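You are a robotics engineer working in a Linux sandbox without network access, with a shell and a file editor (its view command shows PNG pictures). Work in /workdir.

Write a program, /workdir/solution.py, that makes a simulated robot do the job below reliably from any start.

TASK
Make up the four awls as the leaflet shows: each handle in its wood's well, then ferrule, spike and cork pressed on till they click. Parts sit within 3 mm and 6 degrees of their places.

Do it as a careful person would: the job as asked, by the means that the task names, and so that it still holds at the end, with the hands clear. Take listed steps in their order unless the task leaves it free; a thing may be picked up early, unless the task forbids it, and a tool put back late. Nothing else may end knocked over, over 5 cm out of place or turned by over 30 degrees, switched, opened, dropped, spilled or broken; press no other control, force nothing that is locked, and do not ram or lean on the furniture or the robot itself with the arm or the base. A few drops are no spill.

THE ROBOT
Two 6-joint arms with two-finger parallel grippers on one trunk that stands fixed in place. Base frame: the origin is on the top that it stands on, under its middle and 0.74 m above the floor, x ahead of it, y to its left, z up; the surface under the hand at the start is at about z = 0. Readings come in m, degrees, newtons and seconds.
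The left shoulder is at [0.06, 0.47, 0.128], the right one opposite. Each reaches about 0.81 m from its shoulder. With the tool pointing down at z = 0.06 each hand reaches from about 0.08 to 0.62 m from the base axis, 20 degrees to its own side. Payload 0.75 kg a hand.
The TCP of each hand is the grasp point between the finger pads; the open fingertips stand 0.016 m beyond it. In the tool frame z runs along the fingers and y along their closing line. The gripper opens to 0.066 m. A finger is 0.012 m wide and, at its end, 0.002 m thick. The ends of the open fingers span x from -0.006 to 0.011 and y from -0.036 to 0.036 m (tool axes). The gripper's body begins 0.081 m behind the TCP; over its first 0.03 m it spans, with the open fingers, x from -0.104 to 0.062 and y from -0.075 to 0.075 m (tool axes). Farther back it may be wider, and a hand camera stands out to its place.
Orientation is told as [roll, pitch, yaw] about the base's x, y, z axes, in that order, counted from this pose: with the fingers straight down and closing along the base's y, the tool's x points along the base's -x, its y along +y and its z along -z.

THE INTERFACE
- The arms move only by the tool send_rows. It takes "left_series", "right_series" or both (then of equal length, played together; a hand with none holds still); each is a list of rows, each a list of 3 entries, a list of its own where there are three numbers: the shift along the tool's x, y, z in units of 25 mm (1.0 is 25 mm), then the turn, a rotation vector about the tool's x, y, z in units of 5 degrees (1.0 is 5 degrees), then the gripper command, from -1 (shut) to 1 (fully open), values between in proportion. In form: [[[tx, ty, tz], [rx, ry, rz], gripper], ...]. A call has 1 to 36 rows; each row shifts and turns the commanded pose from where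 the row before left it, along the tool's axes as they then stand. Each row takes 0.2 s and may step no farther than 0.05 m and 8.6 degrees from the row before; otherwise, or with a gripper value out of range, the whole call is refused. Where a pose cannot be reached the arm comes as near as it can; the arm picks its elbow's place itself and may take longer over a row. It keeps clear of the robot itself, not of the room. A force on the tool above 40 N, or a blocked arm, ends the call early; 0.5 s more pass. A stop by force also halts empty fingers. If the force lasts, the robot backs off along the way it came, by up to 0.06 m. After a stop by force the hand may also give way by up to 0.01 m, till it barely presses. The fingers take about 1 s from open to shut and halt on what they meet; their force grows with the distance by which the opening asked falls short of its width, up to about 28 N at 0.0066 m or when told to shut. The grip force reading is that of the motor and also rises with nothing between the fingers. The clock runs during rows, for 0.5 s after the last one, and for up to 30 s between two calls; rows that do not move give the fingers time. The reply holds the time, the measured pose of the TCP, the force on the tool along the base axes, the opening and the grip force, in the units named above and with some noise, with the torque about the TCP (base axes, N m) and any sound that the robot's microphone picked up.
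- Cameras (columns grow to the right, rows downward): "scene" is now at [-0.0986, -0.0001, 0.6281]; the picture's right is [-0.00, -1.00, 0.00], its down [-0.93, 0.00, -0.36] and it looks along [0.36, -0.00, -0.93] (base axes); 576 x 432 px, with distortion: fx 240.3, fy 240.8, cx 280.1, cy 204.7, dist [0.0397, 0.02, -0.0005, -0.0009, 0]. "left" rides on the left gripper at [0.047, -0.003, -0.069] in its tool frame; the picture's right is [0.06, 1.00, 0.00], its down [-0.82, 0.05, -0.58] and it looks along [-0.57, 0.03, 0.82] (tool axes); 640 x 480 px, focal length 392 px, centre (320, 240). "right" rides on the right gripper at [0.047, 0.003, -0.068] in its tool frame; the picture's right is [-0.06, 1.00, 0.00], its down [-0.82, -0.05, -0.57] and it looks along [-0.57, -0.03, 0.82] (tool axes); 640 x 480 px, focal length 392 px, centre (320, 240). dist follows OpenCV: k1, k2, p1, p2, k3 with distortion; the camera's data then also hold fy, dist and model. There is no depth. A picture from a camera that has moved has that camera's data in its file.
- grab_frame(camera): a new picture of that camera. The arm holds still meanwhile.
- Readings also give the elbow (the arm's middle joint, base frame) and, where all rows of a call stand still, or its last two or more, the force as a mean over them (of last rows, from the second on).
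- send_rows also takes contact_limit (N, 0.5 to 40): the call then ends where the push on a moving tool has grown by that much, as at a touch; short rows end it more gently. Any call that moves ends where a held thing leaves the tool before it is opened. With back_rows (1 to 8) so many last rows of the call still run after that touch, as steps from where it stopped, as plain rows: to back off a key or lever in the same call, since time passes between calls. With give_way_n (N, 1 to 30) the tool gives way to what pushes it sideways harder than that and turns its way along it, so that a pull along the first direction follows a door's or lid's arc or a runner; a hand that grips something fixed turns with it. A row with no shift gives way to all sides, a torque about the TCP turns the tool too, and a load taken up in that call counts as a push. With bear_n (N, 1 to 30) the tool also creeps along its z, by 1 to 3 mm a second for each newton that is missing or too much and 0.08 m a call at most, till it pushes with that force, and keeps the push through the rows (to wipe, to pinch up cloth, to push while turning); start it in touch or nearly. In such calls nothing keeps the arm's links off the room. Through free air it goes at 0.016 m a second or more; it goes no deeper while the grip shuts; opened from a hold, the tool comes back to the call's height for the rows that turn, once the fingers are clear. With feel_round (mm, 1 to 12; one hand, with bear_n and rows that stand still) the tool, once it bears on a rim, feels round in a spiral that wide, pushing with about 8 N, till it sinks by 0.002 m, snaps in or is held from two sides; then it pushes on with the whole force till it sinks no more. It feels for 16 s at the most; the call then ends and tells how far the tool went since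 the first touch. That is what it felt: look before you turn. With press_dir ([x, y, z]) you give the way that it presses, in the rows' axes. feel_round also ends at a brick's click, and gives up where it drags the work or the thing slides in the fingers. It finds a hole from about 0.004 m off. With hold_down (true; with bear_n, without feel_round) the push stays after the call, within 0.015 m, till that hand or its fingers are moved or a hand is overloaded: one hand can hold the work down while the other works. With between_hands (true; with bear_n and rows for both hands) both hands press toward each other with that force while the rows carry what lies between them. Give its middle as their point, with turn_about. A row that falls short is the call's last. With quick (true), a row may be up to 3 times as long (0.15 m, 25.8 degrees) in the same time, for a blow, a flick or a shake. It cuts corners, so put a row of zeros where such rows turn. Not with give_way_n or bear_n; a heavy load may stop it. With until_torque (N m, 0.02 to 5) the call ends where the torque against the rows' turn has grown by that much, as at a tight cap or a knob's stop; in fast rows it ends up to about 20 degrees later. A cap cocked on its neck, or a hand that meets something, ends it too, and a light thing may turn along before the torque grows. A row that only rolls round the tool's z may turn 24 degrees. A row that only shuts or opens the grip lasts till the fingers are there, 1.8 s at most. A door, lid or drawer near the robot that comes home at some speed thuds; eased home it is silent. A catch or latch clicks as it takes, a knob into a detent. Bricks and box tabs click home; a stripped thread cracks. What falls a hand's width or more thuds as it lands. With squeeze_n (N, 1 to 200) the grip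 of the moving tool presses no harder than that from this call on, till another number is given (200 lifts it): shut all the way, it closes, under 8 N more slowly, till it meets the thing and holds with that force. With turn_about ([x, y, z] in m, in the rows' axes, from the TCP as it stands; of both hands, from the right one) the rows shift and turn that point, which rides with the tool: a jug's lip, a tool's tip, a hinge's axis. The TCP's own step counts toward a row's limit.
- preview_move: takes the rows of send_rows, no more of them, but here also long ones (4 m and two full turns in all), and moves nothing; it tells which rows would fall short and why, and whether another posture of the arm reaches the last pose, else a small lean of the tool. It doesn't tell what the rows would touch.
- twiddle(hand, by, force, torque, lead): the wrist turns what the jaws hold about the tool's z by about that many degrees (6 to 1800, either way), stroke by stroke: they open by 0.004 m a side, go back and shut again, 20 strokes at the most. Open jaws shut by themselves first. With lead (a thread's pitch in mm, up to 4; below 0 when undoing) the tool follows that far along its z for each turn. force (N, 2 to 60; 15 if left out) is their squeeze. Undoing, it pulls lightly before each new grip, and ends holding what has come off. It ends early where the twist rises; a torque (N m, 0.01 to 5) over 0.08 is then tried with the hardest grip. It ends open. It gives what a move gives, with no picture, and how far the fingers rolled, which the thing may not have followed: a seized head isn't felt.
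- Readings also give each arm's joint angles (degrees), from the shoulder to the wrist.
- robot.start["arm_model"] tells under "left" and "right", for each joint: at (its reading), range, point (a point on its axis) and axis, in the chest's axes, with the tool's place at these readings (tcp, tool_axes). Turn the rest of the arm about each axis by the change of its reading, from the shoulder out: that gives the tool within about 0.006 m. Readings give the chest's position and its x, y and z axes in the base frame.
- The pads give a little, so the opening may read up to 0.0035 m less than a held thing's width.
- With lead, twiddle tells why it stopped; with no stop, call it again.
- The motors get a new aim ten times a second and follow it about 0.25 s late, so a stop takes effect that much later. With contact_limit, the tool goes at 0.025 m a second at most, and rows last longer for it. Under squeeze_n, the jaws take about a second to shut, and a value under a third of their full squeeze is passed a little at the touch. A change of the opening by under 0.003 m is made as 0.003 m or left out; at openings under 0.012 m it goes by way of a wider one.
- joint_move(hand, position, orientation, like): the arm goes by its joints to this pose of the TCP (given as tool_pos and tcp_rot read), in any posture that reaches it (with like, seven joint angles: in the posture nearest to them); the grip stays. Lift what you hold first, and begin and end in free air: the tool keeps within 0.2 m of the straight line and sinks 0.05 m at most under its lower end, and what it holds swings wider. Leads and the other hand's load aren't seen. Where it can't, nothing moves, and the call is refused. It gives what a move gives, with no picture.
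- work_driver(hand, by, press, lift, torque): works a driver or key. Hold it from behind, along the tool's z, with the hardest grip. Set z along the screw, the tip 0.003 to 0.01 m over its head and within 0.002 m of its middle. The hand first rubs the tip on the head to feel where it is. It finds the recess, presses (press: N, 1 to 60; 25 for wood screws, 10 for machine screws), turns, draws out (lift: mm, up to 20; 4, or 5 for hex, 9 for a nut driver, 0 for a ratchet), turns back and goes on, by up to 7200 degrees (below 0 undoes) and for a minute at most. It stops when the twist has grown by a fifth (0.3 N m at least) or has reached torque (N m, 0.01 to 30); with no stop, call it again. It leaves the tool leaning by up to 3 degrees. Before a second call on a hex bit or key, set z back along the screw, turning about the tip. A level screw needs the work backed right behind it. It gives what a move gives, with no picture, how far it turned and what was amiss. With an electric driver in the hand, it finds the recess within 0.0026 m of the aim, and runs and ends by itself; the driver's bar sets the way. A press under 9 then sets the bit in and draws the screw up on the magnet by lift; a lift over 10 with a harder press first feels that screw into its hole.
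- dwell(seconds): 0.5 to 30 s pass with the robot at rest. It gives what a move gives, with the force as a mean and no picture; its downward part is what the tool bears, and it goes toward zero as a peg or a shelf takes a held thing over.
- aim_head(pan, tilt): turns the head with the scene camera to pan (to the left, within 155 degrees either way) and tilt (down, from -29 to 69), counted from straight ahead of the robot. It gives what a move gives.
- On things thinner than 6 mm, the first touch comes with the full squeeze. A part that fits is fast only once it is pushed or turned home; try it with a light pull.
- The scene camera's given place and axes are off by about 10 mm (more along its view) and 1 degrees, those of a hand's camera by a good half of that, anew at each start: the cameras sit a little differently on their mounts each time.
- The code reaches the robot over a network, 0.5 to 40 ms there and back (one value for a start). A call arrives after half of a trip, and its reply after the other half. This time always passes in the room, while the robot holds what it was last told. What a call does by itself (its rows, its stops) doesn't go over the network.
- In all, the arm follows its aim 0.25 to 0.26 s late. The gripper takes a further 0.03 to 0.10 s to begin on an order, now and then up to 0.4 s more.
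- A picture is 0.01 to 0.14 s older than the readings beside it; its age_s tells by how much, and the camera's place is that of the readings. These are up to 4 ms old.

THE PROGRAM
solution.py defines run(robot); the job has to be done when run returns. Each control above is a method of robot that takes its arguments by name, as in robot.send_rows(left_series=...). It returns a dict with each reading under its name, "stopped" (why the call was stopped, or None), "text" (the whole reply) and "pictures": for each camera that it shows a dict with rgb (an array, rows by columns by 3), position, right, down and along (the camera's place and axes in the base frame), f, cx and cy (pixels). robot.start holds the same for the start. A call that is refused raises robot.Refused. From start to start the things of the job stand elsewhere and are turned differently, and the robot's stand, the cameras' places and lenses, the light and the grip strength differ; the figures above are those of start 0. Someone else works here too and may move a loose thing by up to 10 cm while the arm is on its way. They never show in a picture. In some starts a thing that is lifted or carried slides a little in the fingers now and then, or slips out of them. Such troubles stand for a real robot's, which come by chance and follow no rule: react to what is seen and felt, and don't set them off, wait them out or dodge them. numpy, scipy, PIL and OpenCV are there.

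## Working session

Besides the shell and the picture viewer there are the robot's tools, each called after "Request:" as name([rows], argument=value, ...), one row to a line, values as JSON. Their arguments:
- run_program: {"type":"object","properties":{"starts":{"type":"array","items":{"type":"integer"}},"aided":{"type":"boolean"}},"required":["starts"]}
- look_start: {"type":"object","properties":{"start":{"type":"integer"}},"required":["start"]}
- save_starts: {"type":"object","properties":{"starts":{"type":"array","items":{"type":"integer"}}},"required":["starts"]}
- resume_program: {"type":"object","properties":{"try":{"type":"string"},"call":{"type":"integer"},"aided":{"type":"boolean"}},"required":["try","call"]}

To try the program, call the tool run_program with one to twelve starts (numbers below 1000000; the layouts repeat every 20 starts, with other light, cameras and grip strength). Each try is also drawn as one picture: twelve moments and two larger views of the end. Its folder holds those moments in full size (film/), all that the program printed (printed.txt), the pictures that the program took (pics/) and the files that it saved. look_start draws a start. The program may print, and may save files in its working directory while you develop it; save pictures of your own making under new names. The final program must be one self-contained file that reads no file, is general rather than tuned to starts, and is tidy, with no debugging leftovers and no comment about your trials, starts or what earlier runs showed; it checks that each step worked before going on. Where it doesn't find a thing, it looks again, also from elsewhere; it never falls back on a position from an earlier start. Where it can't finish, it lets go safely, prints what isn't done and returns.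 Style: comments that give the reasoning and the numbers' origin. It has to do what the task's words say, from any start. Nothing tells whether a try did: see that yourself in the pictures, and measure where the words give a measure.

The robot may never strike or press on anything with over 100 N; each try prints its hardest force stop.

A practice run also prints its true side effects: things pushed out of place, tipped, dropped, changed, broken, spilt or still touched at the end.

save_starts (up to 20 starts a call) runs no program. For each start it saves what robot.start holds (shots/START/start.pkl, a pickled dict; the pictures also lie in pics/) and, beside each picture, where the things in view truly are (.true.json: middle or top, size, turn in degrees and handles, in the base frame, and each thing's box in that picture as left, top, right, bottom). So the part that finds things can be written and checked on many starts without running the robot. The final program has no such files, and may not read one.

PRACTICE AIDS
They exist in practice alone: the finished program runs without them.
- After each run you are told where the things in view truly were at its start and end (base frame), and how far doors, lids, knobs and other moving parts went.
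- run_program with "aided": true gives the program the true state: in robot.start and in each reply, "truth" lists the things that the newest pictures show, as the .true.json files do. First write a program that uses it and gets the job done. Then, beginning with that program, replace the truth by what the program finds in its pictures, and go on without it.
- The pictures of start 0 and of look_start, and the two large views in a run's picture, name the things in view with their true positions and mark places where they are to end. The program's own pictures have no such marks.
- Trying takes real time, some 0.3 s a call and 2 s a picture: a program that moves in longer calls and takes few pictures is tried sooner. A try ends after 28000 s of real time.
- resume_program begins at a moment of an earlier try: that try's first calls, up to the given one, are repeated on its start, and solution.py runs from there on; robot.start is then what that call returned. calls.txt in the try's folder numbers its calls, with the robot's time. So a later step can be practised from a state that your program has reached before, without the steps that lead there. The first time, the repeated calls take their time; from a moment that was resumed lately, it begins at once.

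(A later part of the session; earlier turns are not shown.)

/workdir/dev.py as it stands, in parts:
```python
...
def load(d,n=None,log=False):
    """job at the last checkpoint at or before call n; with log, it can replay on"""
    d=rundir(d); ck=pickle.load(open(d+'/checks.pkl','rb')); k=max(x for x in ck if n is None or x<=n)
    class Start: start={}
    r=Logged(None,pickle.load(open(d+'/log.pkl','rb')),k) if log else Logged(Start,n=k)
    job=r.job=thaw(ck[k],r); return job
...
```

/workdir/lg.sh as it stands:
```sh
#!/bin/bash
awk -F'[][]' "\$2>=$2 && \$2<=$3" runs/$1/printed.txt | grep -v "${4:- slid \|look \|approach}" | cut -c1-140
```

```bash
cd /workdir && cat src/i_job.py | grep -v '#D$'
```

```text
# ---------------------------------------------------------------- the job

class Job:
    """Works through the leaflet. Every move is chosen from what the bench holds at that moment, so
    after a setback the work simply goes on from what is seen."""

    def __init__(self, robot):
        self.robot, self.bench = robot, Bench(robot)
        self.room, self.planner = self.bench.room, Planner(self.bench)
        self.ways, self.deliveries = [], 0  # for the held part: where it may go, and how often that has been tried

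    @contextmanager
    def attempt(self, arm, T):
        """A pose stays on the planner's list of failures unless the work at it goes through."""
        self.planner.failed.append((arm, T))
        yield
        self.planner.failed.pop()

    # ---- the hand's moves

    def approach(self, arm, part, T, opening, gap=0.0):
        """Brings the empty hand to a pose at a part, or a gap above it, looking twice on the way. Returns the
        pose as corrected."""
        arm.set_opening(opening, wait=False)
        self.room.travel(arm, shifted(T, 0.09 * way_back(T)))
        station = (apply(T, PAD) - part.world[:3, 3]) @ part.world[:3, 2] * UP
        for far in (True, False):
            before = part.world
            self.bench.see(arm, part, far)
            R = rotation_onto(before[:3, 2], part.world[:3, 2]) if not part.on_end else np.eye(3)
            moved = pose(apply(part.world, station), R) @ pose(-apply(before, station)) @ T
            if (length(twist_to(T, moved).reshape(2, 3)) > [0.015, 15 * DEG]).any():
                raise Setback(f"the {part.kind.name} was not where it had been")
            T = off_ground(moved, opening, part)
            if far:
                way = arm.solve(np.array([shifted(T, back * way_back(T)) for back in (0, 0.03, 0.06)]))
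                skip = self.bench.company(part.parent) + [part]
                if self.room.clearance(arm, way, opening, skip, landing=True).min() < -1.5 * MM:
                    raise Setback(f"something stood in the way to the {part.kind.name}")
            arm.slide(shifted(T, 0.03 * way_back(T) if far else gap * UP))
        for _ in range(2):
            pad, goal = apply(arm.hand.T, PAD), apply(T, PAD) + gap * UP
            if length(goal - pad) < 1.2 * MM:  # every move errs by about half of that
                break
            arm.trim(pad, goal)
        return T

    def withdraw(self, arm, opening):
        arm.set_opening(opening)
        arm.held = None
        arm.slide(0.06 * way_back(arm.hand.T))

    def leave(self, arm, part):
        """Withdraws from a part, and if it sits in something, sees afresh that both stand as they should."""
        self.withdraw(arm, max(part.kind.opening, arm.opening + LEEWAY))
        if part.parent:
            arm.sighted.clear()
            self.bench.see(arm, part, far=False)
        elif part.makeshift:
            self.find_again(arm, part)

    def find_again(self, arm, part):
        """After a makeshift move, any sight of the part counts for more than where it was meant to go."""
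        part.range, part.shifts = 1, part.shifts + 1
        self.bench.notice(arm, self.bench.look(arm), keen=True)

    def take(self, arm, part, T, opening):
        kind, depth = part.kind, self.planner.resting(part).depth
        pad = apply(self.approach(arm, part, T, opening), PAD)
        # The hand's height is less sure than a lying spike is thick, so the tips feel for the table.
        if kind is SPIKES and abs(part.slope) < 3 * DEG:
            if arm.feel_down(apply(arm.hand.T, PAD), pad - 8 * MM * UP):
                arm.relax()
                part.T = shifted(part.T, (apply(arm.hand.T, PAD)[2] - pad[2] + 0.8 * MM) * UP)
        arm.set_opening(0)
        if not part.fits(arm.opening):
            self.withdraw(arm, opening)
            raise Setback(f"the fingers missed the {kind.name}")
        # The pads have centred it between them.
        part.attach(arm.hand)
        axis, pad = part.T[:3, 2], apply(part.T, UP * apply(inverse(part.T), PAD))
        part.T = pose(pad * [1, 0, 1], rotation_onto(axis, axis * [1, 0, 1])) @ pose(-pad) @ part.T
        part.hold, part.seated, arm.held = part.T, False, part
        arm.slide((depth + HOVER) * UP, step=0.005)
        arm.slide(way_in(arm.hand.T))
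        self.size_up(arm)

    def drag(self, part):
        """Draws a part along the table, where it cannot fall however it sits in the fingers."""
        arm, T, opening, shift = self.planner.choose_drag(part)
        with self.attempt(arm, T):
            self.approach(arm, part, T, opening)
            arm.set_opening(0)
            arm.slide(shift + 2 * MM * UP, step=0.005)
            part.T = shifted(part.T, shift)
            self.withdraw(arm, opening)
        self.find_again(arm, part)

    def fetch(self, plan):
        """Takes a part as planned, or else does something to bring it within reach."""
        part, arm, T, opening = plan.part, plan.arm, plan.T, plan.part.kind.opening
        self.ways, self.deliveries, part.makeshift = plan.ways, 0, not arm
        if part.makeshift:
            if part.parent or part.shifts >= 4:
                raise Setback(f"the {part.kind.name} was out of reach")
            if part.on_end or not part.kind.long:
                return self.drag(part)
            arm, T, opening = self.planner.choose_makeshift(part)
        with self.attempt(arm, T):
            self.take(arm, part, T, opening)

    def straighten(self):
        """Sets a wedged awl upright by its topmost part. Tells whether there was one."""
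        for handle in self.bench.of_kind(HANDLES):
            if handle.wedged:
                top = max(self.bench.riders(handle), key=lambda part: STEPS.index(part.kind))
                arm, T = self.planner.choose_pinch(top)
                with self.attempt(arm, T):
                    self.approach(arm, top, T, top.kind.opening)
                    arm.set_opening(0)
                    arm.slide(self.bench.rack.T @ self.bench.socket(handle.wood) @ inverse(handle.world) @ arm.hand.T, step=0.003)
                    handle.wedged = False
                    self.leave(arm, top)
                return True
        return False

    def over(self, arm, stop, height):
        """The tool pose that holds the part in line with its stop, at a height over the mouth."""
        T, axis = arm.held.world, UP if stop.parent else stop.world[:3, 2]
        return pose(stop.mouth + height * UP, rotation_onto(T[:3, 2], axis)) @ pose(-T[:3, 3]) @ arm.hand.T

    def size_up(self, arm, base=None):
        """Looks at the held part, and at the awl or block that it is to go in."""
        picture = self.bench.look(arm)
        if isinstance(base, Part):
            self.bench.see_base(arm, picture, base)
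        if not arm.held.makeshift:
            self.bench.see_held(arm, picture)
        if not arm.held.fits(arm.opening):
            raise Setback(f"the {arm.held.kind.name} was not between the fingers")
        return picture

    def insert(self, arm, stop):
        """Lines the part up and dips it in. One picture tells least along its line of sight, so further tries go that way."""
        part, further = arm.held, 0
        for offset in (0, 0, 1.5, -1.5, 3, -3):
            picture = self.size_up(arm, stop.parent)
            for _ in range(2):
                near = length(stop.mouth + HOVER * UP - part.world[:3, 3]) < 3 * MM
                if near and angle_between(part.world[:3, 2], UP) < 2 * DEG:
                    break
                arm.slide(self.over(arm, stop, HOVER))
                picture = self.size_up(arm, stop.parent)
            aim = stop.mouth + (further + offset * MM) * unit((part.world[:3, 3] - picture.eye) * [1, 1, 0])
            for _ in range(3):
                if length((aim - part.world[:3, 3])[:2]) > 0.8 * MM:
                    arm.trim(part.world[:3, 3], aim + 0.8 * HOVER * UP)
            # A spike that seems to have slid may have swung instead, and then its foot is that much higher than it seems.
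            slid = length(apply(arm.hand.T, PAD) - part.world[:3, 3]) - SPIKES.station
            proof = 4 * MM + (part.kind is SPIKES) * np.clip(slid - 1 * MM, 0, 12 * MM)
            arm.feel_down(part.world[:3, 3], aim - (proof + 2 * MM) * UP)
            self.size_up(arm)
            foot, pad = part.world[:3, 3], apply(arm.hand.T, PAD)
            sunk = stop.mouth[2] - foot[2]
            if sunk > proof:
                return
            # A foot that seems to be below the rim on which it stands is nearer to the camera than it seems.
            further = np.clip(0.5 * sunk, -1.2 * MM, 1.2 * MM)
            if part.kind is SPIKES and abs(sunk) > 3 * MM:
                true_foot = picture.on_level(picture.project(foot)[0], stop.mouth[2])
                part.world = pose(true_foot, rotation_onto(pad - foot, pad - true_foot)) @ pose(-foot) @ part.world
                part.hold, further = part.T, 0
            arm.trim(part.world[:3, 3], aim + HOVER * UP)
        raise Setback(f"the {part.kind.name} would not go in")

    def lower(self, arm, stop):
        """Lowers the part until it is borne. In a hole that must be at about the right height: beside a spike,
        a cork goes down just as easily."""
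        part, rest = arm.held, stop.world[:3, 3]
        if stop.parent and part.world[2, 3] > rest[2] + 7 * MM:
            arm.slide(self.over(arm, stop, 5 * MM - stop.depth), step=0.004)
        borne = arm.feel_down(part.world[:3, 3], rest - (7 if stop.parent else 12) * MM * UP)
        arm.relax()
        if stop.parent and not (borne and part.world[2, 3] - rest[2] < 5 * MM + 0.1 * stop.depth):
            arm.slide((stop.mouth[2] + HOVER - part.world[2, 3]) * UP, step=0.004)
            raise Setback(f"the {part.kind.name} did not come to rest in its place")

    def deliver(self, arm, stop, T):
        """Takes the held part to a stop and leaves it there."""
        part, kind, clicks = arm.held, arm.held.kind, arm.clicks
        self.room.travel(arm, shifted(T, (stop.depth + HOVER) * UP + way_in(T)))
        hold = part.T
        picture = self.size_up(arm, stop.parent)
        if (length(twist_to(hold, part.T).reshape(2, 3)) > [0.012, 8 * DEG]).any():
            raise Setback(f"the {kind.name} slid in the fingers")
        if not stop.parent:
            self.bench.notice(arm, picture, keen=False)
            if any(length(other.middle - stop.mouth) < 0.025 for other in self.bench.parts):
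                raise Setback("the place for setting down was taken")
        arm.slide(self.over(arm, stop, HOVER))
        if stop.parent:
            self.insert(arm, stop)
        else:
            self.size_up(arm)
        self.lower(arm, stop)
        part.parent, part.T, part.range = stop.parent, stop.T, 0.2
        part.clicked = arm.clicks > clicks and bool(self.bench.company(stop.parent))
        part.seated = stop.final or part.clicked
        self.leave(arm, part)

    def press(self, part):
        """Presses a part that sits on its awl till it clicks."""
        kind = part.kind
        arm, T, point, opening = self.planner.choose_press(part)
        clicks, gap = arm.clicks, 0 if kind is SPIKES else 3 * MM
        with self.attempt(arm, T):
            T = self.approach(arm, part, T, opening, gap)
            if kind is SPIKES:
                arm.set_opening(0)
            else:
                arm.feel_down(apply(arm.hand.T, point), apply(T, point) - 7 * MM * UP)
            # The stiffest, the ferrule, takes 15 to 24 N on top of the joints' friction.
            part.presses += arm.clicks == clicks and arm.press(apply(arm.hand.T, point), 30, 7 * MM)
            part.clicked = arm.clicks > clicks
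            if part.presses == 2 and kind is FERRULES:  # it clicks only one way up, and after a fall that cannot be seen
                part.T, part.seated, part.presses = part.turned_over(), False, 0
            elif part.presses == 2:
                print(f"The {kind.name} of the {part.parent.wood.lower()} awl will go no farther, but no click was heard.")
                part.clicked = True
            if kind is not SPIKES:
                arm.slide(6 * MM * UP)
            self.leave(arm, part)
            if not part.clicked:
                raise Setback(f"the {kind.name} did not click")

    # ---- the order of things

    def goals(self, kind, parts, early):
        """Where parts may go to stay. Spikes fill the wells from the far end, so that an empty handle
        nearer to the block can pass them from one arm to the other."""
        if kind is HANDLES:
            return [Stop(kind, self.bench.socket(part.wood), self.bench.rack, True, part.wood) for part in parts]
        handles = self.bench.wanting(SPIKES if early else kind)
        if kind is SPIKES:
            handles = [max(handles, key=lambda handle: length(handle.middle - parts[0].middle))]
        return [Stop(kind, pose(UP * kind.home), handle, True) for handle in handles]

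    def put_down(self):
        """Takes a held part to its next stop, or after three failures to any relay, to be gripped anew. Tells
        whether there was one."""
        for arm in self.bench.arms:
            if arm.held:
                self.deliveries += 1
                stop, T = self.planner.choose_stop(arm, self.ways if self.deliveries <= 3 else [])
                with self.attempt(arm, T):
                    self.deliver(arm, stop, T)
                return True
        return False

    def advance(self, kind, early=False):
        """Does the next thing toward fitting all parts of a kind, or if early toward having them where they
        can be reached later. Tells whether there was any."""
        bench = self.bench
        if self.put_down() or self.straighten():
            return True
        seated = [part for part in bench.of_kind(kind) if part.seated]
        for part in seated:
            if not part.clicked and kind is not HANDLES:
                self.press(part)
                return True

        def spare():
            placed = [part.wood for part in seated if part.wood]
            return [part for part in bench.of_kind(kind) if not part.seated and part.wood not in placed]

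        wanted = 4 - len(seated) if kind is HANDLES else len(bench.wanting(SPIKES if early else kind))
        # A part that has just gone missing is sought at once, lest the hand land on it.
        near = bench.last_place.pop(kind, None)
        bench.search(lambda: len(spare()) >= wanted, near, 12 if near is not None else 0)
        if not wanted or not bench.search(spare, near):
            return False
        parts = [part for part in spare() if kind is FERRULES and part.parent] or spare()  # one that is to come off goes first
        plan = self.planner.choose_grip(parts, self.goals(kind, parts, early), early)
        if plan:
            self.fetch(plan)
        return bool(plan)

    def inspect(self):
        """Looks once more at each cork that is on, and so at its awl."""
        if self.straighten():
            return True
        for cork in [part for part in self.bench.of_kind(CORKS) if part.clicked]:
            arm, T, _, opening = self.planner.choose_press(cork)
            with self.attempt(arm, T):
                self.room.travel(arm, shifted(T, 0.09 * way_back(T)))
                self.bench.see(arm, cork, far=True)

    def recover(self):
        """Finds out whether a held part is still there, and lifts the hands clear."""
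        for arm in self.bench.arms:
            try:
                if arm.held:
                    arm.set_opening(0)
                    if not arm.held.fits(arm.opening):
                        self.bench.forget(arm.held)
                        arm.held = None
                elif arm.grip == -1:
                    arm.set_opening(arm.opening + 0.014)
                if arm.hand.T[2, 3] < 0.2:
                    arm.slide(0.04 * UP)
                arm.get_in_step()
            except (Setback, self.robot.Refused) as trouble:
                print("While backing off:", trouble)

    def persist(self, step, patience):
        """Repeats a step until it has nothing more to do, or has failed too often."""
        while patience:
            try:
                if not step():
                    return True
            except Exception as trouble:  # besides setbacks: a refused call, or a fit with nothing to go on
                print("Setback:", trouble)
                patience -= 1
                self.recover()
        return False

    def survey(self, most):
        self.bench.search(lambda: all(len(self.bench.of_kind(kind)) >= 4 for kind in STEPS), most=most)

    def work(self):
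        self.persist(lambda: self.survey(25), 3)
        for kind in STEPS:
            if kind is SPIKES:
                self.persist(lambda: self.survey(25), 3)
                self.persist(lambda: self.advance(CORKS, early=True), 6)
            self.persist(lambda: self.advance(kind), 12)
        self.persist(self.inspect, 4)

    def undone(self):
        done = {(part.parent.wood if part.clicked else part.wood, part.kind)
                for part in self.bench.parts if part.clicked or (part.seated and part.kind is HANDLES)}
        return [f"the {kind.name} of the {wood.lower()} awl" for kind in STEPS for wood in WOODS if (wood, kind) not in done]

    def run(self):
        if self.persist(self.bench.draw_back, 3) and self.persist(self.bench.prepare, 3):
            self.work()
            if self.undone():
                self.work()
        self.ways = []
        self.persist(self.put_down, 4)
        for arm in self.bench.arms:
            self.persist(lambda: self.room.park(arm), 3)
        print("Not done: " + ", ".join(self.undone()) if self.undone() else "All four awls are made up.")
```

```bash
cd /workdir && ls runs | tail -15; ls runs/050_start145; ./lg.sh 050_start145 820 858 | cut -c1-220; ./lg.sh 050_start145 900 960 | cut -c1-220; sed -n '850,870p' runs/050_start145/calls.txt | cut -c1-300
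```

```text
049_start138
049_start139
049_start84
050_start140
050_start141
050_start142
050_start143
050_start144
050_start145
050_start146
050_start147
050_start148
050_start149
050_start150
050_start151
calls.txt
checks.pkl
film
film.png
log.pkl
o0012.png
o0014.png
o0017.png
o0020.png
o0023.png
o0026.png
o0029.png
o0032.png
o0035.png
o0040.png
o0042.png
o0045.png
o0048.png
o0051.png
o0054.png
o0057.png
o0060.png
o0063.png
o0066.png
o0070.png
o0073.png
o0076.png
o0080.png
o0084.png
o0088.png
o0091.png
o0095.png
o0097.png
o0102.png
o0105.png
o0107.png
o0112.png
o0120.png
o0123.png
o0125.png
o0130.png
o0133.png
o0135.png
o0140.png
o0148.png
o0151.png
o0153.png
o0160.png
o0163.png
o0165.png
o0167.png
o0170.png
o0178.png
o0181.png
o0183.png
o0195.png
o0198.png
o0200.png
o0205.png
o0209.png
o0211.png
o0220.png
o0222.png
o0228.png
o0231.png
o0233.png
o0237.png
o0246.png
o0250.png
o0252.png
o0258.png
o0261.png
o0263.png
o0268.png
o0271.png
o0273.png
o0277.png
o0285.png
o0288.png
o0290.png
o0305.png
o0308.png
o0310.png
o0317.png
o0320.png
o0322.png
o0326.png
o0333.png
o0336.png
o0338.png
o0355.png
o0358.png
o0360.png
o0366.png
o0369.png
o0371.png
o0374.png
o0381.png
o0385.png
o0387.png
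o0403.png
o0407.png
o0409.png
o0416.png
o0419.png
o0421.png
o0423.png
o0426.png
o0433.png
o0437.png
o0439.png
o0456.png
o0459.png
o0461.png
o0466.png
o0469.png
o0471.png
o0480.png
o0482.png
o0487.png
o0490.png
o0492.png
o0498.png
o0506.png
o0510.png
o0512.png
o0521.png
o0525.png
o0527.png
o0532.png
o0535.png
o0537.png
o0541.png
o0550.png
o0553.png
o0555.png
o0563.png
o0566.png
o0568.png
o0574.png
o0577.png
o0579.png
o0583.png
o0591.png
o0594.png
o0596.png
o0604.png
o0607.png
o0609.png
o0615.png
o0618.png
o0620.png
o0624.png
o0632.png
o0635.png
o0637.png
o0647.png
o0652.png
o0654.png
o0660.png
o0664.png
o0666.png
o0669.png
o0677.png
o0680.png
o0682.png
o0695.png
o0699.png
o0701.png
o0708.png
o0711.png
o0713.png
o0718.png
o0726.png
o0729.png
o0731.png
o0744.png
o0747.png
o0749.png
o0755.png
o0758.png
o0760.png
o0765.png
o0774.png
o0777.png
o0779.png
o0793.png
o0796.png
o0798.png
o0804.png
o0807.png
o0809.png
o0818.png
o0820.png
o0826.png
o0830.png
o0832.png
o0835.png
o0843.png
o0848.png
o0850.png
o0869.png
o0875.png
o0877.png
o0896.png
o0900.png
o0904.png
o0907.png
o0910.png
pics
printed.txt
solution.py
[820] see cork 0.88
[821] trim [ 0.0 -0.2  1.2]
[822] trim [-0.1  0.2  0.4]
[823] grip cork 14.40
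[826] held 0.88 [-0.3  0.7 -0.5 -0.4 -0.2 -0.3]
[826] stop True [377.2  18.1 143.0] [ 0.0 -0.0  1.0] 1.82 q [  69.6   34.9   69.1  -44.9   51.3 -111.6]
[830] base [  1.4  31.6 -22.1] [0.1 0.7]
[830] held 0.86 [ 0.5  0.2 -0.6  0.3 -0.5 -0.0]
[832] base [  1.4  32.2 -22.3] [0.2 0.6]
[832] held 0.87 [ 0.5  0.2 -0.6  0.4 -0.5 -0.0]
[832] line up [0.3 0.3 0.1] axis [ 0.2 -0.0]
[833] felt [-0.6 -0.6  3.9] [1.8, 3.0, 0.4]
[834] felt [-1.1 -0.3 -0.3] [1.3, 1.4, -0.3]
[834] dipped 0 0.00 [-1.1 -0.3 -6.3] [1.3, 1.4, -0.3]
[835] held 0.90 [ 0.5  0.2 -0.7  0.3 -0.5  0.0]
[835] dipped seen [-1.1 -0.1 -6.7] 4.00
[836] lowered [-1.7 -0.3  3.8] [-0.3, -2.7, -1.4]
[837] felt [-0.0  0.1  8.4] [0.5, 4.1, 0.9]
[838] felt [-0.2  0.5  8.3] [0.4, 1.4, 3.4]
[839] felt [0.1 0.3 8.2] [-0.7, 0.5, 4.3]
[843] base 0.90 part 0.96 [ -0.0   0.1 133.1] [0.4 0.4]
[843] see cork 0.96
[843] press plan left 0.51 15.00
[843] press plan right 1.10 25.00
[848] base 0.95 part 0.97 [ -0.1   0.4 133.0] [ 0.5 -0.2]
[848] see cork 0.97
[850] base 0.90 part 0.96 [ -0.2   0.6 133.1] [ 0.6 -0.7]
[850] see cork 0.96
[851] trim [-0.5 -0.8  1.8]
[852] trim [0.5 0.1 0.0]
[853] felt [-0.7  0.3  5.5] [-0.4, 2.5, -1.6]
[854] felt [ 0.3 -1.0  5.2] [2.5, -2.8, 4.3]
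[855] felt [0.4 0.8 7.4] [-4.7, 8.2, -4.2]
[856] press 3 [ 0.0  1.5 -2.7] [3.6, -6.3, 13.3] 0.00 False
[857] press 6 [-0.7  1.6 -2.6] [2.7, -3.4, 13.1] 0.00 False
[858] press 9 [-0.7  1.8 -4.3] [1.2, -1.7, 12.9] 0.00 False
[900] base 0.88 part 0.93 [ -0.2   0.3 132.9] [ 0.1 -0.3]
[900] see cork 0.93
[900] press plan left 0.76 25.00
[900] press plan right 0.40 10.00
[904] base 0.91 part 0.98 [ -0.3  -0.3 132.9] [0.3 0.2]
[904] see cork 0.98
[904] press plan left 1.64 40.00
[904] press plan right 0.08 0.00
[907] base 0.91 part 0.90 [ -0.2  -0.3 133.0] [0.3 0.3]
[907] see cork 0.90
[907] press plan left 1.27 20.00
[907] press plan right 0.93 20.00
[910] base 0.89 part 0.97 [  0.1  -0.0 133.0] [-0.8 -0.2]
[910] see cork 0.97
850 1546.6 s grab_frame
851 1549.0 s send_rows
852 1551.1 s send_rows
853 1553.4 s send_rows
854 1555.7 s send_rows
855 1558.0 s send_rows
856 1559.4 s send_rows
857 1560.7 s send_rows
858 1562.0 s send_rows
859 1563.3 s send_rows
860 1564.6 s send_rows
861 1565.9 s send_rows
862 1567.2 s send_rows
863 1568.6 s send_rows
864 1569.9 s send_rows
865 1571.3 s send_rows
866 1572.9 s send_rows
867 1574.4 s send_rows
868 1577.3 s send_rows
869 1577.3 s grab_frame
870 1578.3 s joint_move
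```

```bash
cd /workdir && cat devhook.py | head -80; grep -n -i "click\|sound\|heard" runs/050_start145/printed.txt | cut -c1-200 | tail -30; cat src/d_arm.py | grep -v '#D$'
```

```text
# ======== development only ========
import pickle, time, sys, os, traceback, io, base64
np.set_printoptions(precision=1, suppress=True, linewidth=190, floatmode='fixed')
TW = np.array([1e3, 1e3, 1e3, 57.3, 57.3, 57.3])
DEV = {}
def note(*a):
    r = DEV.get('robot')
    print('[%d]' % r.n if r else '', *[('%.2f' % x if isinstance(x, (float, np.floating)) else x) for x in a], flush=True)
def draw(pic, bodies, blockers, gain=None):
    im = np.clip(pic.rgb[:, :, ::-1] * (gain or min(2.5, 215 / np.percentile(pic.rgb, 95))), 0, 255).astype('u1')
    for b in bodies:
        col = (0, 0, 255) if isinstance(b, Part) and b.kind is HANDLES else (255, 0, 255) if isinstance(b, Part) else (0, 255, 0)
        px = np.round(pic.outline(b, blockers)[1]).astype(int); im[px[:, 1], px[:, 0]] = col
    return im[::-1, ::-1].copy()
def _names(): return {k: v for k, v in globals().items() if isinstance(v, (type, Kind, Turned, Compound)) and k[0] != '_' and k[0].isupper() and k != 'Rotation'}
def freeze(o):
    ids = {id(v): k for k, v in _names().items()}
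    class P(pickle.Pickler):
        def persistent_id(self, x): return 'robot' if isinstance(x, Logged) else ids.get(id(x))
    f = io.BytesIO(); P(f).dump(o); return f.getvalue()
def thaw(data, robot):
    class U(pickle.Unpickler):
        def persistent_load(self, k): return robot if k == 'robot' else globals()[k]
    return U(io.BytesIO(data)).load()
class Abort(BaseException): pass
class Logged:
    """Logs every call; replays a log when there is no real robot."""
    def __init__(self, robot, replay=None, n=0):
        self.real, self.replay, self.n = robot, replay, n
        self.log = {}; self.start = self.last = robot.start if robot else replay[n][2]; self.Refused = getattr(robot, 'Refused', KeyError); self.spent = 0
        self.log[n] = ('start', {}, {k: v for k, v in self.start.items()}); self.checks = {}; self.truth = []; self.pending = None; self.job = None; self.stop_at = None; DEV['robot'] = self
    def flush(self):
        if self.pending and self.job and self.real:
            n, arm, pic = self.pending; b = self.job.bench
            cv2.imwrite('o%04d.png' % n, draw(pic, [arm.hand, b.rack] + b.parts, b.blockers(arm)), [cv2.IMWRITE_PNG_COMPRESSION, 1])
            for t in self.truth if self.checks else []:
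                k = [k for k in STEPS if k.name in t['name']]; key = (t['name'], *np.round(t['centre'], 2))
                if k and key not in DEV.setdefault('odd', []) and min([length(p.middle - t['centre']) for p in b.of_kind(k[0])], default=1) > 0.022:
                    DEV['odd'].append(key); note('TRUTH unmodelled', t['name'], np.array(t['centre']) * 1e3, t['tilt'])
        self.pending = None
    def check(self):
        self.checks[self.n] = freeze(self.job)
    def __getattr__(self, name):
        def call(**kw):
            self.flush(); n = self.n + 1
            if self.real is None:
                if n not in self.replay or self.replay[n][0] != name or n == self.stop_at: raise Abort(n, name)
                rep = self.replay[n][2]
                for s in rep.get('pictures', {}).values():
                    if isinstance(s['rgb'], bytes): s['rgb'] = cv2.imdecode(np.frombuffer(s['rgb'], 'u1'), 1)
            else:
                t = time.time()
                try: rep = getattr(self.real, name)(**kw)
                except self.Refused as e:
                    note('REFUSED', name, e); raise
                self.spent += time.time() - t
                small = dict(rep); small['pictures'] = {k: dict(s, rgb=cv2.imencode('.png', s['rgb'])[1].tobytes()) for k, s in (rep.get('pictures') or {}).items()} if name == 'grab_frame' else {}
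                self.log[n] = (name, kw, small)
            self.n = n
            if name != 'grab_frame': self.last = rep
            elif rep.get('truth'): self.truth = rep['truth']
            if rep.get('stopped') or rep.get('heard'): note('!!', rep.get('stopped'), rep.get('heard'))
            return rep
        return call
_picture, _advance, _recover = Arm.picture, Job.advance, Job.recover
def _pic(self):
    p = _picture(self); self.robot.pending = (self.robot.n, self, p); DEV['pic'] = p; DEV['arm'] = self; return p
def _adv(self, kind, early=False):
    self.robot.check(); return _advance(self, kind, early)
def _rec(self):
    DEV['setbacks'] = DEV.get('setbacks', 0) + 1
    if DEV['setbacks'] > DEV.get('most', 20): raise Abort('too many setbacks')
    return _recover(self)
Arm.picture, Job.advance, Job.recover = _pic, _adv, _rec
def dev_run(robot, body, state=None, n=0):
    robot = Logged(robot, n=n); t0 = time.time(); c0 = time.process_time()
    job = robot.job = thaw(state, robot) if state else Job(robot)
    try: body(job)
1150:Setback: the cork did not click
1151:[869] SETBACK the cork did not click
1181:The cork of the boxwood awl will go no farther, but no click was heard.


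# ---------------------------------------------------------------- calibration and arm motion

class Calibration:
    """A Kalman filter for what the readings get wrong. Per arm it holds an offset for each joint and
    a small twist of the tool, and then the place and turn of the rack, which is screwed down and so
    serves as the target in every picture that shows it."""

    # The hand is said to be 2 to 6 degrees off; most of that is in the wrist.
    ARM_DOUBT = np.r_[np.radians([1.2, 0.5, 0.6, 3, 2.5, 2.5]), [0.5 * MM] * 3, [0.35 * DEG] * 3]
    RACK_DOUBT = np.r_[0.02, 0.02, 0.2 * MM, 2 * DEG]
    # What constant offsets leave unexplained in a single posture.
    POSTURE_DOUBT = np.r_[[0.4 * MM] * 3, [0.12 * DEG] * 3]

    def __init__(self):
        self.rack = Body(RACK, np.eye(4))
        self.begin(self.rack.T)

    def begin(self, T):
        """Starts afresh from a rough pose of the rack."""
        self.x = np.r_[np.zeros(24), T[:2, 3], RACK_HEIGHT, azimuth_of(T[:3, 0])]
        self.P = np.diag(np.r_[self.ARM_DOUBT, self.ARM_DOUBT, self.RACK_DOUBT] ** 2)
        self.rack.T = pose(self.x[24:27], about(Z, self.x[27]))

    def fix_rack(self):
        """From here on the rack defines the frame, so that what has been found stays where it is."""
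        self.P -= self.P[:, 24:] @ np.linalg.solve(self.P[24:, 24:], self.P[24:])

    def update(self, arm, picture, blockers):
        """Fits the rack in a hand's picture and corrects the hand's pose by it. Tells whether the rack was seen."""
        rack, hand = self.rack.T, arm.hand.T
        arm_to_rack = carry(rack[:3, 3] - hand[:3, 3])
        H = np.zeros((6, 28))
        H[:3, 24:27], H[5, 27] = np.eye(3), 1
        by_joints, by_tool = arm.chain.jacobian(arm.q + arm.errors[:6], hand[:3, 3]), np.kron(np.eye(2), hand[:3, :3])
        H[:, arm.slot] = -arm_to_rack @ np.c_[by_joints, by_tool]
        S = H @ self.P @ H.T + arm_to_rack @ np.diag(self.POSTURE_DOUBT ** 2) @ arm_to_rack.T
        seen, reaches = Body(RACK, rack), (7, 5, 3, 2, 2)
        if np.sqrt(S.diagonal()[:3].max()) > 2 * MM:
            ray = unit(rack[:3, 3] - picture.eye)
            guesses = [nudged(rack, np.r_[ray * depth * MM, 0, 0, yaw * DEG]) for depth in (-15, 0, 15) for yaw in (-4, 0, 4)]
            seen.T, reaches = picture.search(seen, blockers, 70, guesses, blur=4)[1], (14, 10) + reaches
        [quality], C = fit([(picture, seen)], [(seen, rack, np.linalg.inv(S))], blockers, reaches)
        if quality.share < 0.75 or quality.count < 75:
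            return False
        K = self.P @ H.T @ np.linalg.inv(S)
        self.x += K @ twist_to(rack, seen.T)
        self.P -= K @ (S - C) @ K.T
        self.rack.T = pose(self.x[24:27], about(Z, self.x[27]))
        # What remains belongs to this posture: the hand takes it up until it next travels.
        arm.correct(self.rack.T @ inverse(seen.T) @ hand)
        return True


class Arm:
    """One arm. Angles (q) are as the motors read them; poses are where the hand truly is."""

    # The wrist keeps 22 degrees from its singularity. Beyond 76 degrees toward the other shoulder
    # the upper arm meets the trunk, and with the elbow bent by less than 26 the height is unsteady.
    LOW, HIGH = np.radians([[-75.5, -50, 26, -165, 22, -165], [100, 70, 148, 165, 120, 165]])
    STIFFNESS = np.array([43, 265, 227, 78, 37, 10.4])  # the joints are springs; N m per radian, measured in presses
    NIMBLE = [1, 3, 4]  # the shoulder and the wrist's first two joints, which make the small moves
    WIDEST = 0.066

    def __init__(self, robot, side, calibration):
        self.robot, self.side, self.calibration = robot, side, calibration
        self.outward = 1 if side == "left" else -1
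        self.slot = slice(0, 12) if side == "left" else slice(12, 24)
        self.chain = Chain(robot.start["arm_model"][side], np.array(robot.start["chest position"]))
        self.hand, self.local, self.corrected, self.held = Body(None, np.eye(4)), np.eye(4), False, None
        self.sighted = set()  # the awls that it has seen in this posture
        self.grip, self.clicks = 1.0, 0
        # The tool's readings are off by a steady twist of about a millimetre. The sums are for its least-squares
        # estimate, and begin with the weight of a guess of zero.
        self.bias, self.sums = np.zeros(6), np.c_[0.05 * np.eye(3), np.zeros((3, 2))]
        self.take(robot.start)
        self.aim, self.sent = self.chain.forward(self.q), self.q
        self.first = self.read, camera_pose(robot.start["pictures"][side])
        self.camera = Body(None, self.mount, self.hand)

    # ---- where it is

    @property
    def errors(self):
        return self.calibration.x[self.slot]

    @property
    def mount(self):
        """The camera's pose on the tool, as the robot tells it."""
        return inverse(nudged(self.first[0], -self.bias)) @ self.first[1]

    @property
    def tool(self):
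        return pose(self.errors[6:9], turn(self.errors[9:])) @ self.local

    def pose_at(self, q):
        return self.chain.forward(q + self.errors[:6]) @ self.tool

    def solve(self, T):
        return self.chain.solve(T @ inverse(self.tool)) - self.errors[:6]

    def spare(self, q):
        """How far the angles are inside their limits; below zero, they are outside."""
        q = q * [self.outward, 1, 1, 1, 1, 1]
        return np.minimum(q - self.LOW, self.HIGH - q)

    def correct(self, T):
        """Takes T as the hand's true pose in this posture; None goes back to the calibration."""
        self.local, self.corrected, self.sighted = np.eye(4), T is not None, set()
        if self.corrected:
            self.local = inverse(self.pose_at(self.q)) @ T
        self.hand.T = self.pose_at(self.q)

    def take(self, reply):
        R = Rotation.from_euler("xyz", reply[self.side + "_tcp_rot"], degrees=True).as_matrix() @ attitude(0, 0)
        self.read, self.angles = pose(reply[self.side + "_tool_pos"], R), reply[self.side + "_joint angles"]
        self.q = self.chain.solve(nudged(self.read, -self.bias))
        self.opening = reply[self.side + "_opening"]
        self.clicks += "snap" in str(reply.get("heard"))
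        self.hand.T, self.hand.shape = self.pose_at(self.q), finger_shape(self.opening)

    def picture(self):
        """Takes a picture. The camera's place is free of the readings' bias, which thus shows as the hand turns."""
        reply = self.robot.grab_frame(camera=self.side)
        shot = reply["pictures"][self.side]
        self.clicks += "snap" in str(reply.get("heard"))
        turned = np.eye(3) - self.read[:3, :3] @ self.first[0][:3, :3].T
        miss = twist_to(camera_pose(shot) @ inverse(self.first[1]) @ self.first[0], self.read)
        self.sums += turned.T @ np.c_[turned, miss[:3], miss[3:]]
        self.bias = np.linalg.solve(self.sums[:, :3], self.sums[:, 3:]).T.ravel()
        self.q = self.chain.solve(camera_pose(shot) @ inverse(self.mount))  # the joints creep between calls
        self.hand.T = self.pose_at(self.q)
        return Picture(shot, self.camera)

    def find_fingers(self):
        """Shifts the camera on its mount until the fingers are where its pictures show them. At one opening
        the edges of their shading can pass for their outline, so they have to fit at two."""
        views = []
        for width in (0.02, self.WIDEST):
            self.set_opening(width)
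            picture = self.picture()
            views.append((picture, Body(self.hand.shape, np.eye(4), self.hand)))
        fingers = Body(self.hand.shape, self.hand.T)
        self.camera.T = self.mount
        ray = unit(fingers.T[:3, 3] - picture.eye)
        seen = picture.search(fingers, [], 110, [shifted(fingers.T, ray * k * MM) for k in range(-30, 31, 2)], blur=3)[1]
        self.camera.world = self.hand.T @ inverse(seen) @ self.camera.world
        (narrow, wide), _ = fit(views, [(self.camera, self.hand.T @ self.mount, spread(6, 0.4))], [], (8, 5, 3, 2, 2))
        return narrow.share > 0.6 and wide.share > 0.8

    # ---- how it moves

    def send(self, commands, **options):
        """One row for each set of commanded angles. A stop or a row that falls short is a setback."""
        for first in range(0, len(commands), 36):
            rows, aim = [], self.aim
            for T in self.chain.forward(np.array(commands[first:first + 36])):
                step = (twist_to(aim, T).reshape(2, 3) @ aim[:3, :3] / [[0.025], [5 * DEG]]).round(7)
                rows.append([*step.tolist(), self.grip])
                aim = T
            reply = self.robot.send_rows(**{self.side + "_series": rows}, **options)
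            self.take(reply)
            if reply["stopped"] or "out of reach" in reply["text"]:
                self.aim, self.sent = self.chain.forward(self.q), self.q
                raise Setback(reply["stopped"] or "a pose was out of reach")
            self.aim = aim
        self.sent = commands[-1]

    @staticmethod
    def band(q):
        """The middle and half the width of the band of commands within which friction keeps the joints at these
        angles. Shoulder and elbow sag under the arm's weight. The figures (degrees) are a least-squares fit to
        small moves in many postures."""
        sag = 0.14 + 1.04 * np.sin(q[1]) + 0.65 * np.sin(q[1] + q[2])
        return q - np.radians([0, sag, 0.29, 0, 0, 0]), np.radians([0.1, 0.44 + 0.53 * abs(sag), 0.35, 0.07, 0.15, 0.19])

    def follow(self, path, fine=False):
        """Goes through these angles. Each joint's command keeps to the band's edge while the joint moves, and
        for two more rows as it lags. Then it returns to the middle, where the joint does not creep on."""
        path = np.array([self.q, *path] + [path[-1]] * 3)
        steps = np.diff(path, axis=0)
        moving = np.sign(steps) * (np.abs(steps) > 0.004 * DEG)
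        way = moving.copy()
        for lag in (1, 2):
            way[lag:] = np.where(way[lag:], way[lag:], moving[:-lag])
        middle, half = np.swapaxes([self.band(q) for q in path[1:]], 0, 1)
        commands = middle + way * half
        if fine:  # the robot ignores steps of about a millimetre, unless the tool also turns a little
            commands[-3::-2, 5] -= 1 * DEG
        self.send(commands)

    def swing(self, corners):
        """Straight lines in joint space, in rows of at most 30 mm and 6 degrees, halting at each corner."""
        path = []
        for a, b in zip([self.q, *corners], corners):
            T = self.chain.forward(np.linspace(a, b, 21))
            steps = np.array([length(twist_to(A, B).reshape(2, 3)) for A, B in zip(T, T[1:])])
            rows = int(20 * (steps / [0.03, 6 * DEG]).max()) + 2
            path += [*np.linspace(a, b, rows + 1)[1:], b]
        self.follow(path[:-1])

    def slide(self, goal, step=0.008):
        """A straight line to a pose, or by a shift."""
        begin = self.hand.T
        twist = np.r_[goal, 0, 0, 0] if np.ndim(goal) == 1 else twist_to(begin, goal)
        rows = int(max(length(twist[:3]) / step, length(twist[3:]) / (4 * DEG))) + 2
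        path = self.solve(np.array([nudged(begin, twist * k / rows) for k in range(1, rows + 1)]))
        if self.spare(path[-1]).min() < min(-8 * DEG, self.spare(self.q).min() - 2 * DEG):
            raise Setback("a pose was beyond the joints' limits")
        self.follow(path, fine=True)

    def trim(self, point, goal):
        """Takes a point that rides with the hand to a goal nearby. The wrist's first two joints line it up, then the
        shoulder moves alone: these have little play, and friction holds the others."""
        J = self.chain.jacobian(self.q + self.errors[:6], point)[:3]
        wrist, shoulder = np.zeros((2, 6))
        shoulder[1], *wrist[3:5] = np.linalg.solve(J[:, self.NIMBLE], goal - point)
        shares = np.linspace(0, 1, 3 + int(length(J @ shoulder) / 0.003))[:, None]
        self.follow([self.q + wrist / 2, self.q + wrist, *(self.q + wrist + shoulder * shares)], fine=True)

    def feel_down(self, point, spot):
        """Lowers a point that rides with the hand to a spot, in steps so short that it presses with only some 4 N if it lands
        on something first. Tells whether it did."""
        grip, stalls = apply(inverse(self.hand.T), point), 0
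        while point[2] > spot[2] + 1 * MM and stalls < 2:
            self.trim(point, np.r_[spot[:2], point[2] - 3.5 * MM])
            before, point = point, apply(self.hand.T, grip)
            stalls += before[2] - point[2] < 1.5 * MM
        return stalls == 2

    def press(self, point, force, depth):
        """Pushes down with a point that rides with the hand, 3 N more at each step. Sideways drift is steered against. It ends
        at a click, after sinking by depth, or on sliding off. Tells whether it was borne up to the full force instead."""
        clicks, grip = self.clicks, apply(inverse(self.hand.T), point)
        rock = np.r_[np.zeros(5), 1.5 * DEG]  # makes the robot take small steps, as in follow
        middle, half = self.band(self.q)
        self.sent = middle - half * np.sign(self.chain.jacobian(self.q, point)[2]) * [0, 1, 1, 0, 1, 0]
        borne = False
        with suppress(Setback):  # the robot stops by itself at 40 N, or if the part gets away from the fingers
            for _ in range(round(force / 3)):
                now = apply(self.hand.T, grip)
                J = self.chain.jacobian(self.q + self.errors[:6], now)[:3]
                step = J.T @ (-3 * UP) / self.STIFFNESS
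                step[self.NIMBLE] += 0.7 * np.linalg.solve(J[:, self.NIMBLE], (point - now) * [1, 1, 0])
                self.send([self.sent + step / 2 + rock, self.sent + step, self.sent + step + rock, self.sent + step])
                moved = apply(self.hand.T, grip) - point
                borne = self.clicks == clicks and -moved[2] < depth and length(moved[:2]) < 2.5 * MM
                if not borne:
                    break
            self.relax()
        return borne

    def relax(self):
        """Takes the push off whatever the hand bears on."""
        self.send(np.linspace(self.sent, self.band(self.q)[0], 5)[1:])

    def set_opening(self, width, wait=True):
        self.grip = float(np.clip(2 * width / self.WIDEST - 1, -1, 1))
        if wait:
            self.send([self.sent] * 3)

    def get_in_step(self):
        """Rows count from the commanded pose, which is not told and strays over long moves; a joint move
        sets it to a known one."""
        sent = self.band(self.q)[0]
        aim = self.chain.forward(sent)
        told = nudged(aim, self.bias)
        angles = Rotation.from_matrix(told[:3, :3] @ attitude(0, 0)).as_euler("xyz", degrees=True)
        with suppress(self.robot.Refused):  # then nothing has changed
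            self.take(self.robot.joint_move(hand=self.side, position=told[:3, 3].tolist(), orientation=angles.tolist(),
                                            like=self.angles))
            self.sent, self.aim = sent, aim
```

```bash
cd /workdir && cat lg.sh; grep -n '!!' runs/050_start145/printed.txt | cut -c1-200; cat > /tmp/h145.py <<'E'
import pickle
log=pickle.load(open('runs/050_start145/log.pkl','rb'))
log = log if isinstance(log,dict) else log[0]
for n in range(836,868):
    name,kw,rep=log[n]
    print(n,name,rep.get('heard'), rep.get('left_tool_pos'), rep.get('left_force'))
print(log[858][2]['text'])
E
./py /tmp/h145.py
```

```text
#!/bin/bash
awk -F'[][]' "\$2>=$2 && \$2<=$3" runs/$1/printed.txt | grep -v "${4:- slid \|look \|approach}" | cut -c1-140
170:[188] !! stopped in row 9 (left hand): the held thing left the tool; the commanded pose is now the measured one None
315:[300] !! None snap
382:[350] !! None snap
448:[398] !! None snap
520:[451] !! None snap
624:[517] !! None snap
690:[559] !! None snap
755:[600] !! None snap
820:[643] !! None snap
890:[690] !! None snap
965:[739] !! None snap
1041:[788] !! None snap
1145:[865] !! stopped in row 4 (left hand): the force on the tool passed its limit at 40 N (the readings are from after the stop); the commanded pose is now the measured one None
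1180:[892] !! stopped in row 4 (right hand): the force on the tool passed its limit at 40 N (the readings are from after the stop); the commanded pose is now the measured one None
836 send_rows None [0.2591, 0.4702, 0.2699] [-0.3, -0.5, 0.4]
837 send_rows None [0.2591, 0.4702, 0.2699] [1.0, -1.1, -1.4]
838 send_rows None [0.2591, 0.4702, 0.2699] [0.8, -0.3, 0.2]
839 send_rows None [0.2591, 0.4702, 0.2699] [-0.5, -0.3, 0.1]
840 send_rows None [0.2591, 0.4702, 0.2699] [-0.3, 0.5, 0.1]
841 send_rows None [0.2591, 0.4702, 0.2699] [0.2, 0.6, -0.3]
842 send_rows None [0.2591, 0.4702, 0.2699] [-0.2, -0.4, -0.3]
843 grab_frame None None None
844 send_rows None [0.2591, 0.4702, 0.2699] [-0.5, 1.2, -0.4]
845 send_rows None [0.2592, 0.4702, 0.2699] [0.0, -0.3, 0.4]
846 send_rows None [0.3534, 0.0474, 0.265] [0.5, -0.5, 0.5]
847 joint_move None [0.3534, 0.0474, 0.265] [2.9, -3.3, 2.3]
848 grab_frame None None None
849 send_rows None [0.3677, 0.0274, 0.2102] [2.0, -5.0, 2.2]
850 grab_frame None None None
851 send_rows None [0.3759, 0.0185, 0.1842] [-2.8, 4.3, -2.6]
852 send_rows None [0.3748, 0.0177, 0.1859] [3.7, -5.8, 2.2]
853 send_rows None [0.3748, 0.018, 0.1814] [-0.4, 2.5, -1.6]
854 send_rows None [0.3757, 0.0167, 0.1812] [2.5, -2.8, 4.3]
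855 send_rows None [0.376, 0.0184, 0.1833] [-4.7, 8.2, -4.2]
856 send_rows None [0.3761, 0.0198, 0.1806] [3.6, -6.3, 13.3]
857 send_rows None [0.3755, 0.0199, 0.1807] [2.7, -3.4, 13.1]
858 send_rows None [0.3755, 0.0201, 0.179] [1.2, -1.7, 12.9]
859 send_rows None [0.375, 0.0198, 0.1787] [0.9, -0.3, 14.3]
860 send_rows None [0.3751, 0.0187, 0.1786] [-2.5, 4.8, 16.3]
861 send_rows None [0.3753, 0.0197, 0.1785] [0.2, -0.4, 21.1]
862 send_rows None [0.3756, 0.0189, 0.1783] [1.9, -3.8, 29.9]
863 send_rows None [0.3751, 0.0194, 0.1782] [1.5, -3.5, 32.4]
864 send_rows None [0.3753, 0.0196, 0.1783] [1.3, 0.7, 31.7]
865 send_rows None [0.376, 0.018, 0.179] [3.4, -6.9, 9.1]
866 send_rows None [0.3752, 0.0184, 0.1884] [3.3, -5.3, 1.0]
867 send_rows None [0.376, 0.0188, 0.1888] [0.7, -1.0, -1.3]
t: 1562.0
left_tool_pos: [0.3755, 0.0201, 0.179]
left_tcp_rot: [5.3, -13.0, -50.9]
left_force: [1.2, -1.7, 12.9]
left_wrist_torque: [-0.01, 0.14, 0.0]
left_opening: 0.0042
left_finger_force: 0.0
left_joint angles: [57.4, 31.5, 0.0, 54.7, -6.8, 81.6, 7.3]
left_elbow: [0.1722, 0.295, 0.353]
right_tool_pos: [0.258, -0.4701, 0.2692]
right_tcp_rot: [0.1, 0.0, 0.1]
right_force: [0.1, 0.2, 0.0]
right_wrist_torque: [0.01, 0.01, 0.0]
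right_opening: 0.0285
right_finger_force: 0.0
right_joint angles: [-0.1, -29.8, 0.0, 110.0, 0.1, 99.9, -0.3]
right_elbow: [-0.038, -0.47, 0.418]
left joints allow a turn about the tool's z of: [180.0, -160.0]
chest position: [-0.0, 0.0002, 0.128]
chest axes: [[1.0, 0.0, 0.0001], [0.0, 1.0, 0.0], [-0.0001, 0.0, 1.0]]
head pan, tilt: [0.1, 59.9]
```

```bash
cd /workdir && grep -l "no click was heard" runs/0[34]*/printed.txt runs/050*/printed.txt; echo; grep -l "did not click" runs/04[0-9]*/printed.txt runs/050*/printed.txt; echo; grep -c "passed its limit" runs/04[5-9]*/printed.txt runs/050*/printed.txt | grep -v ':0'
```

```text
runs/050_start145/printed.txt

runs/040_start18/printed.txt
runs/040_start27/printed.txt
runs/040_start34/printed.txt
runs/041_start44/printed.txt
runs/041_start46/printed.txt
runs/044_start109/printed.txt
runs/046_start91/printed.txt
runs/047_start80/printed.txt
runs/047_start86/printed.txt
runs/047_start87/printed.txt
runs/050_start145/printed.txt

runs/047_start80/printed.txt:1
runs/047_start86/printed.txt:2
runs/047_start87/printed.txt:2
runs/050_start145/printed.txt:2
```

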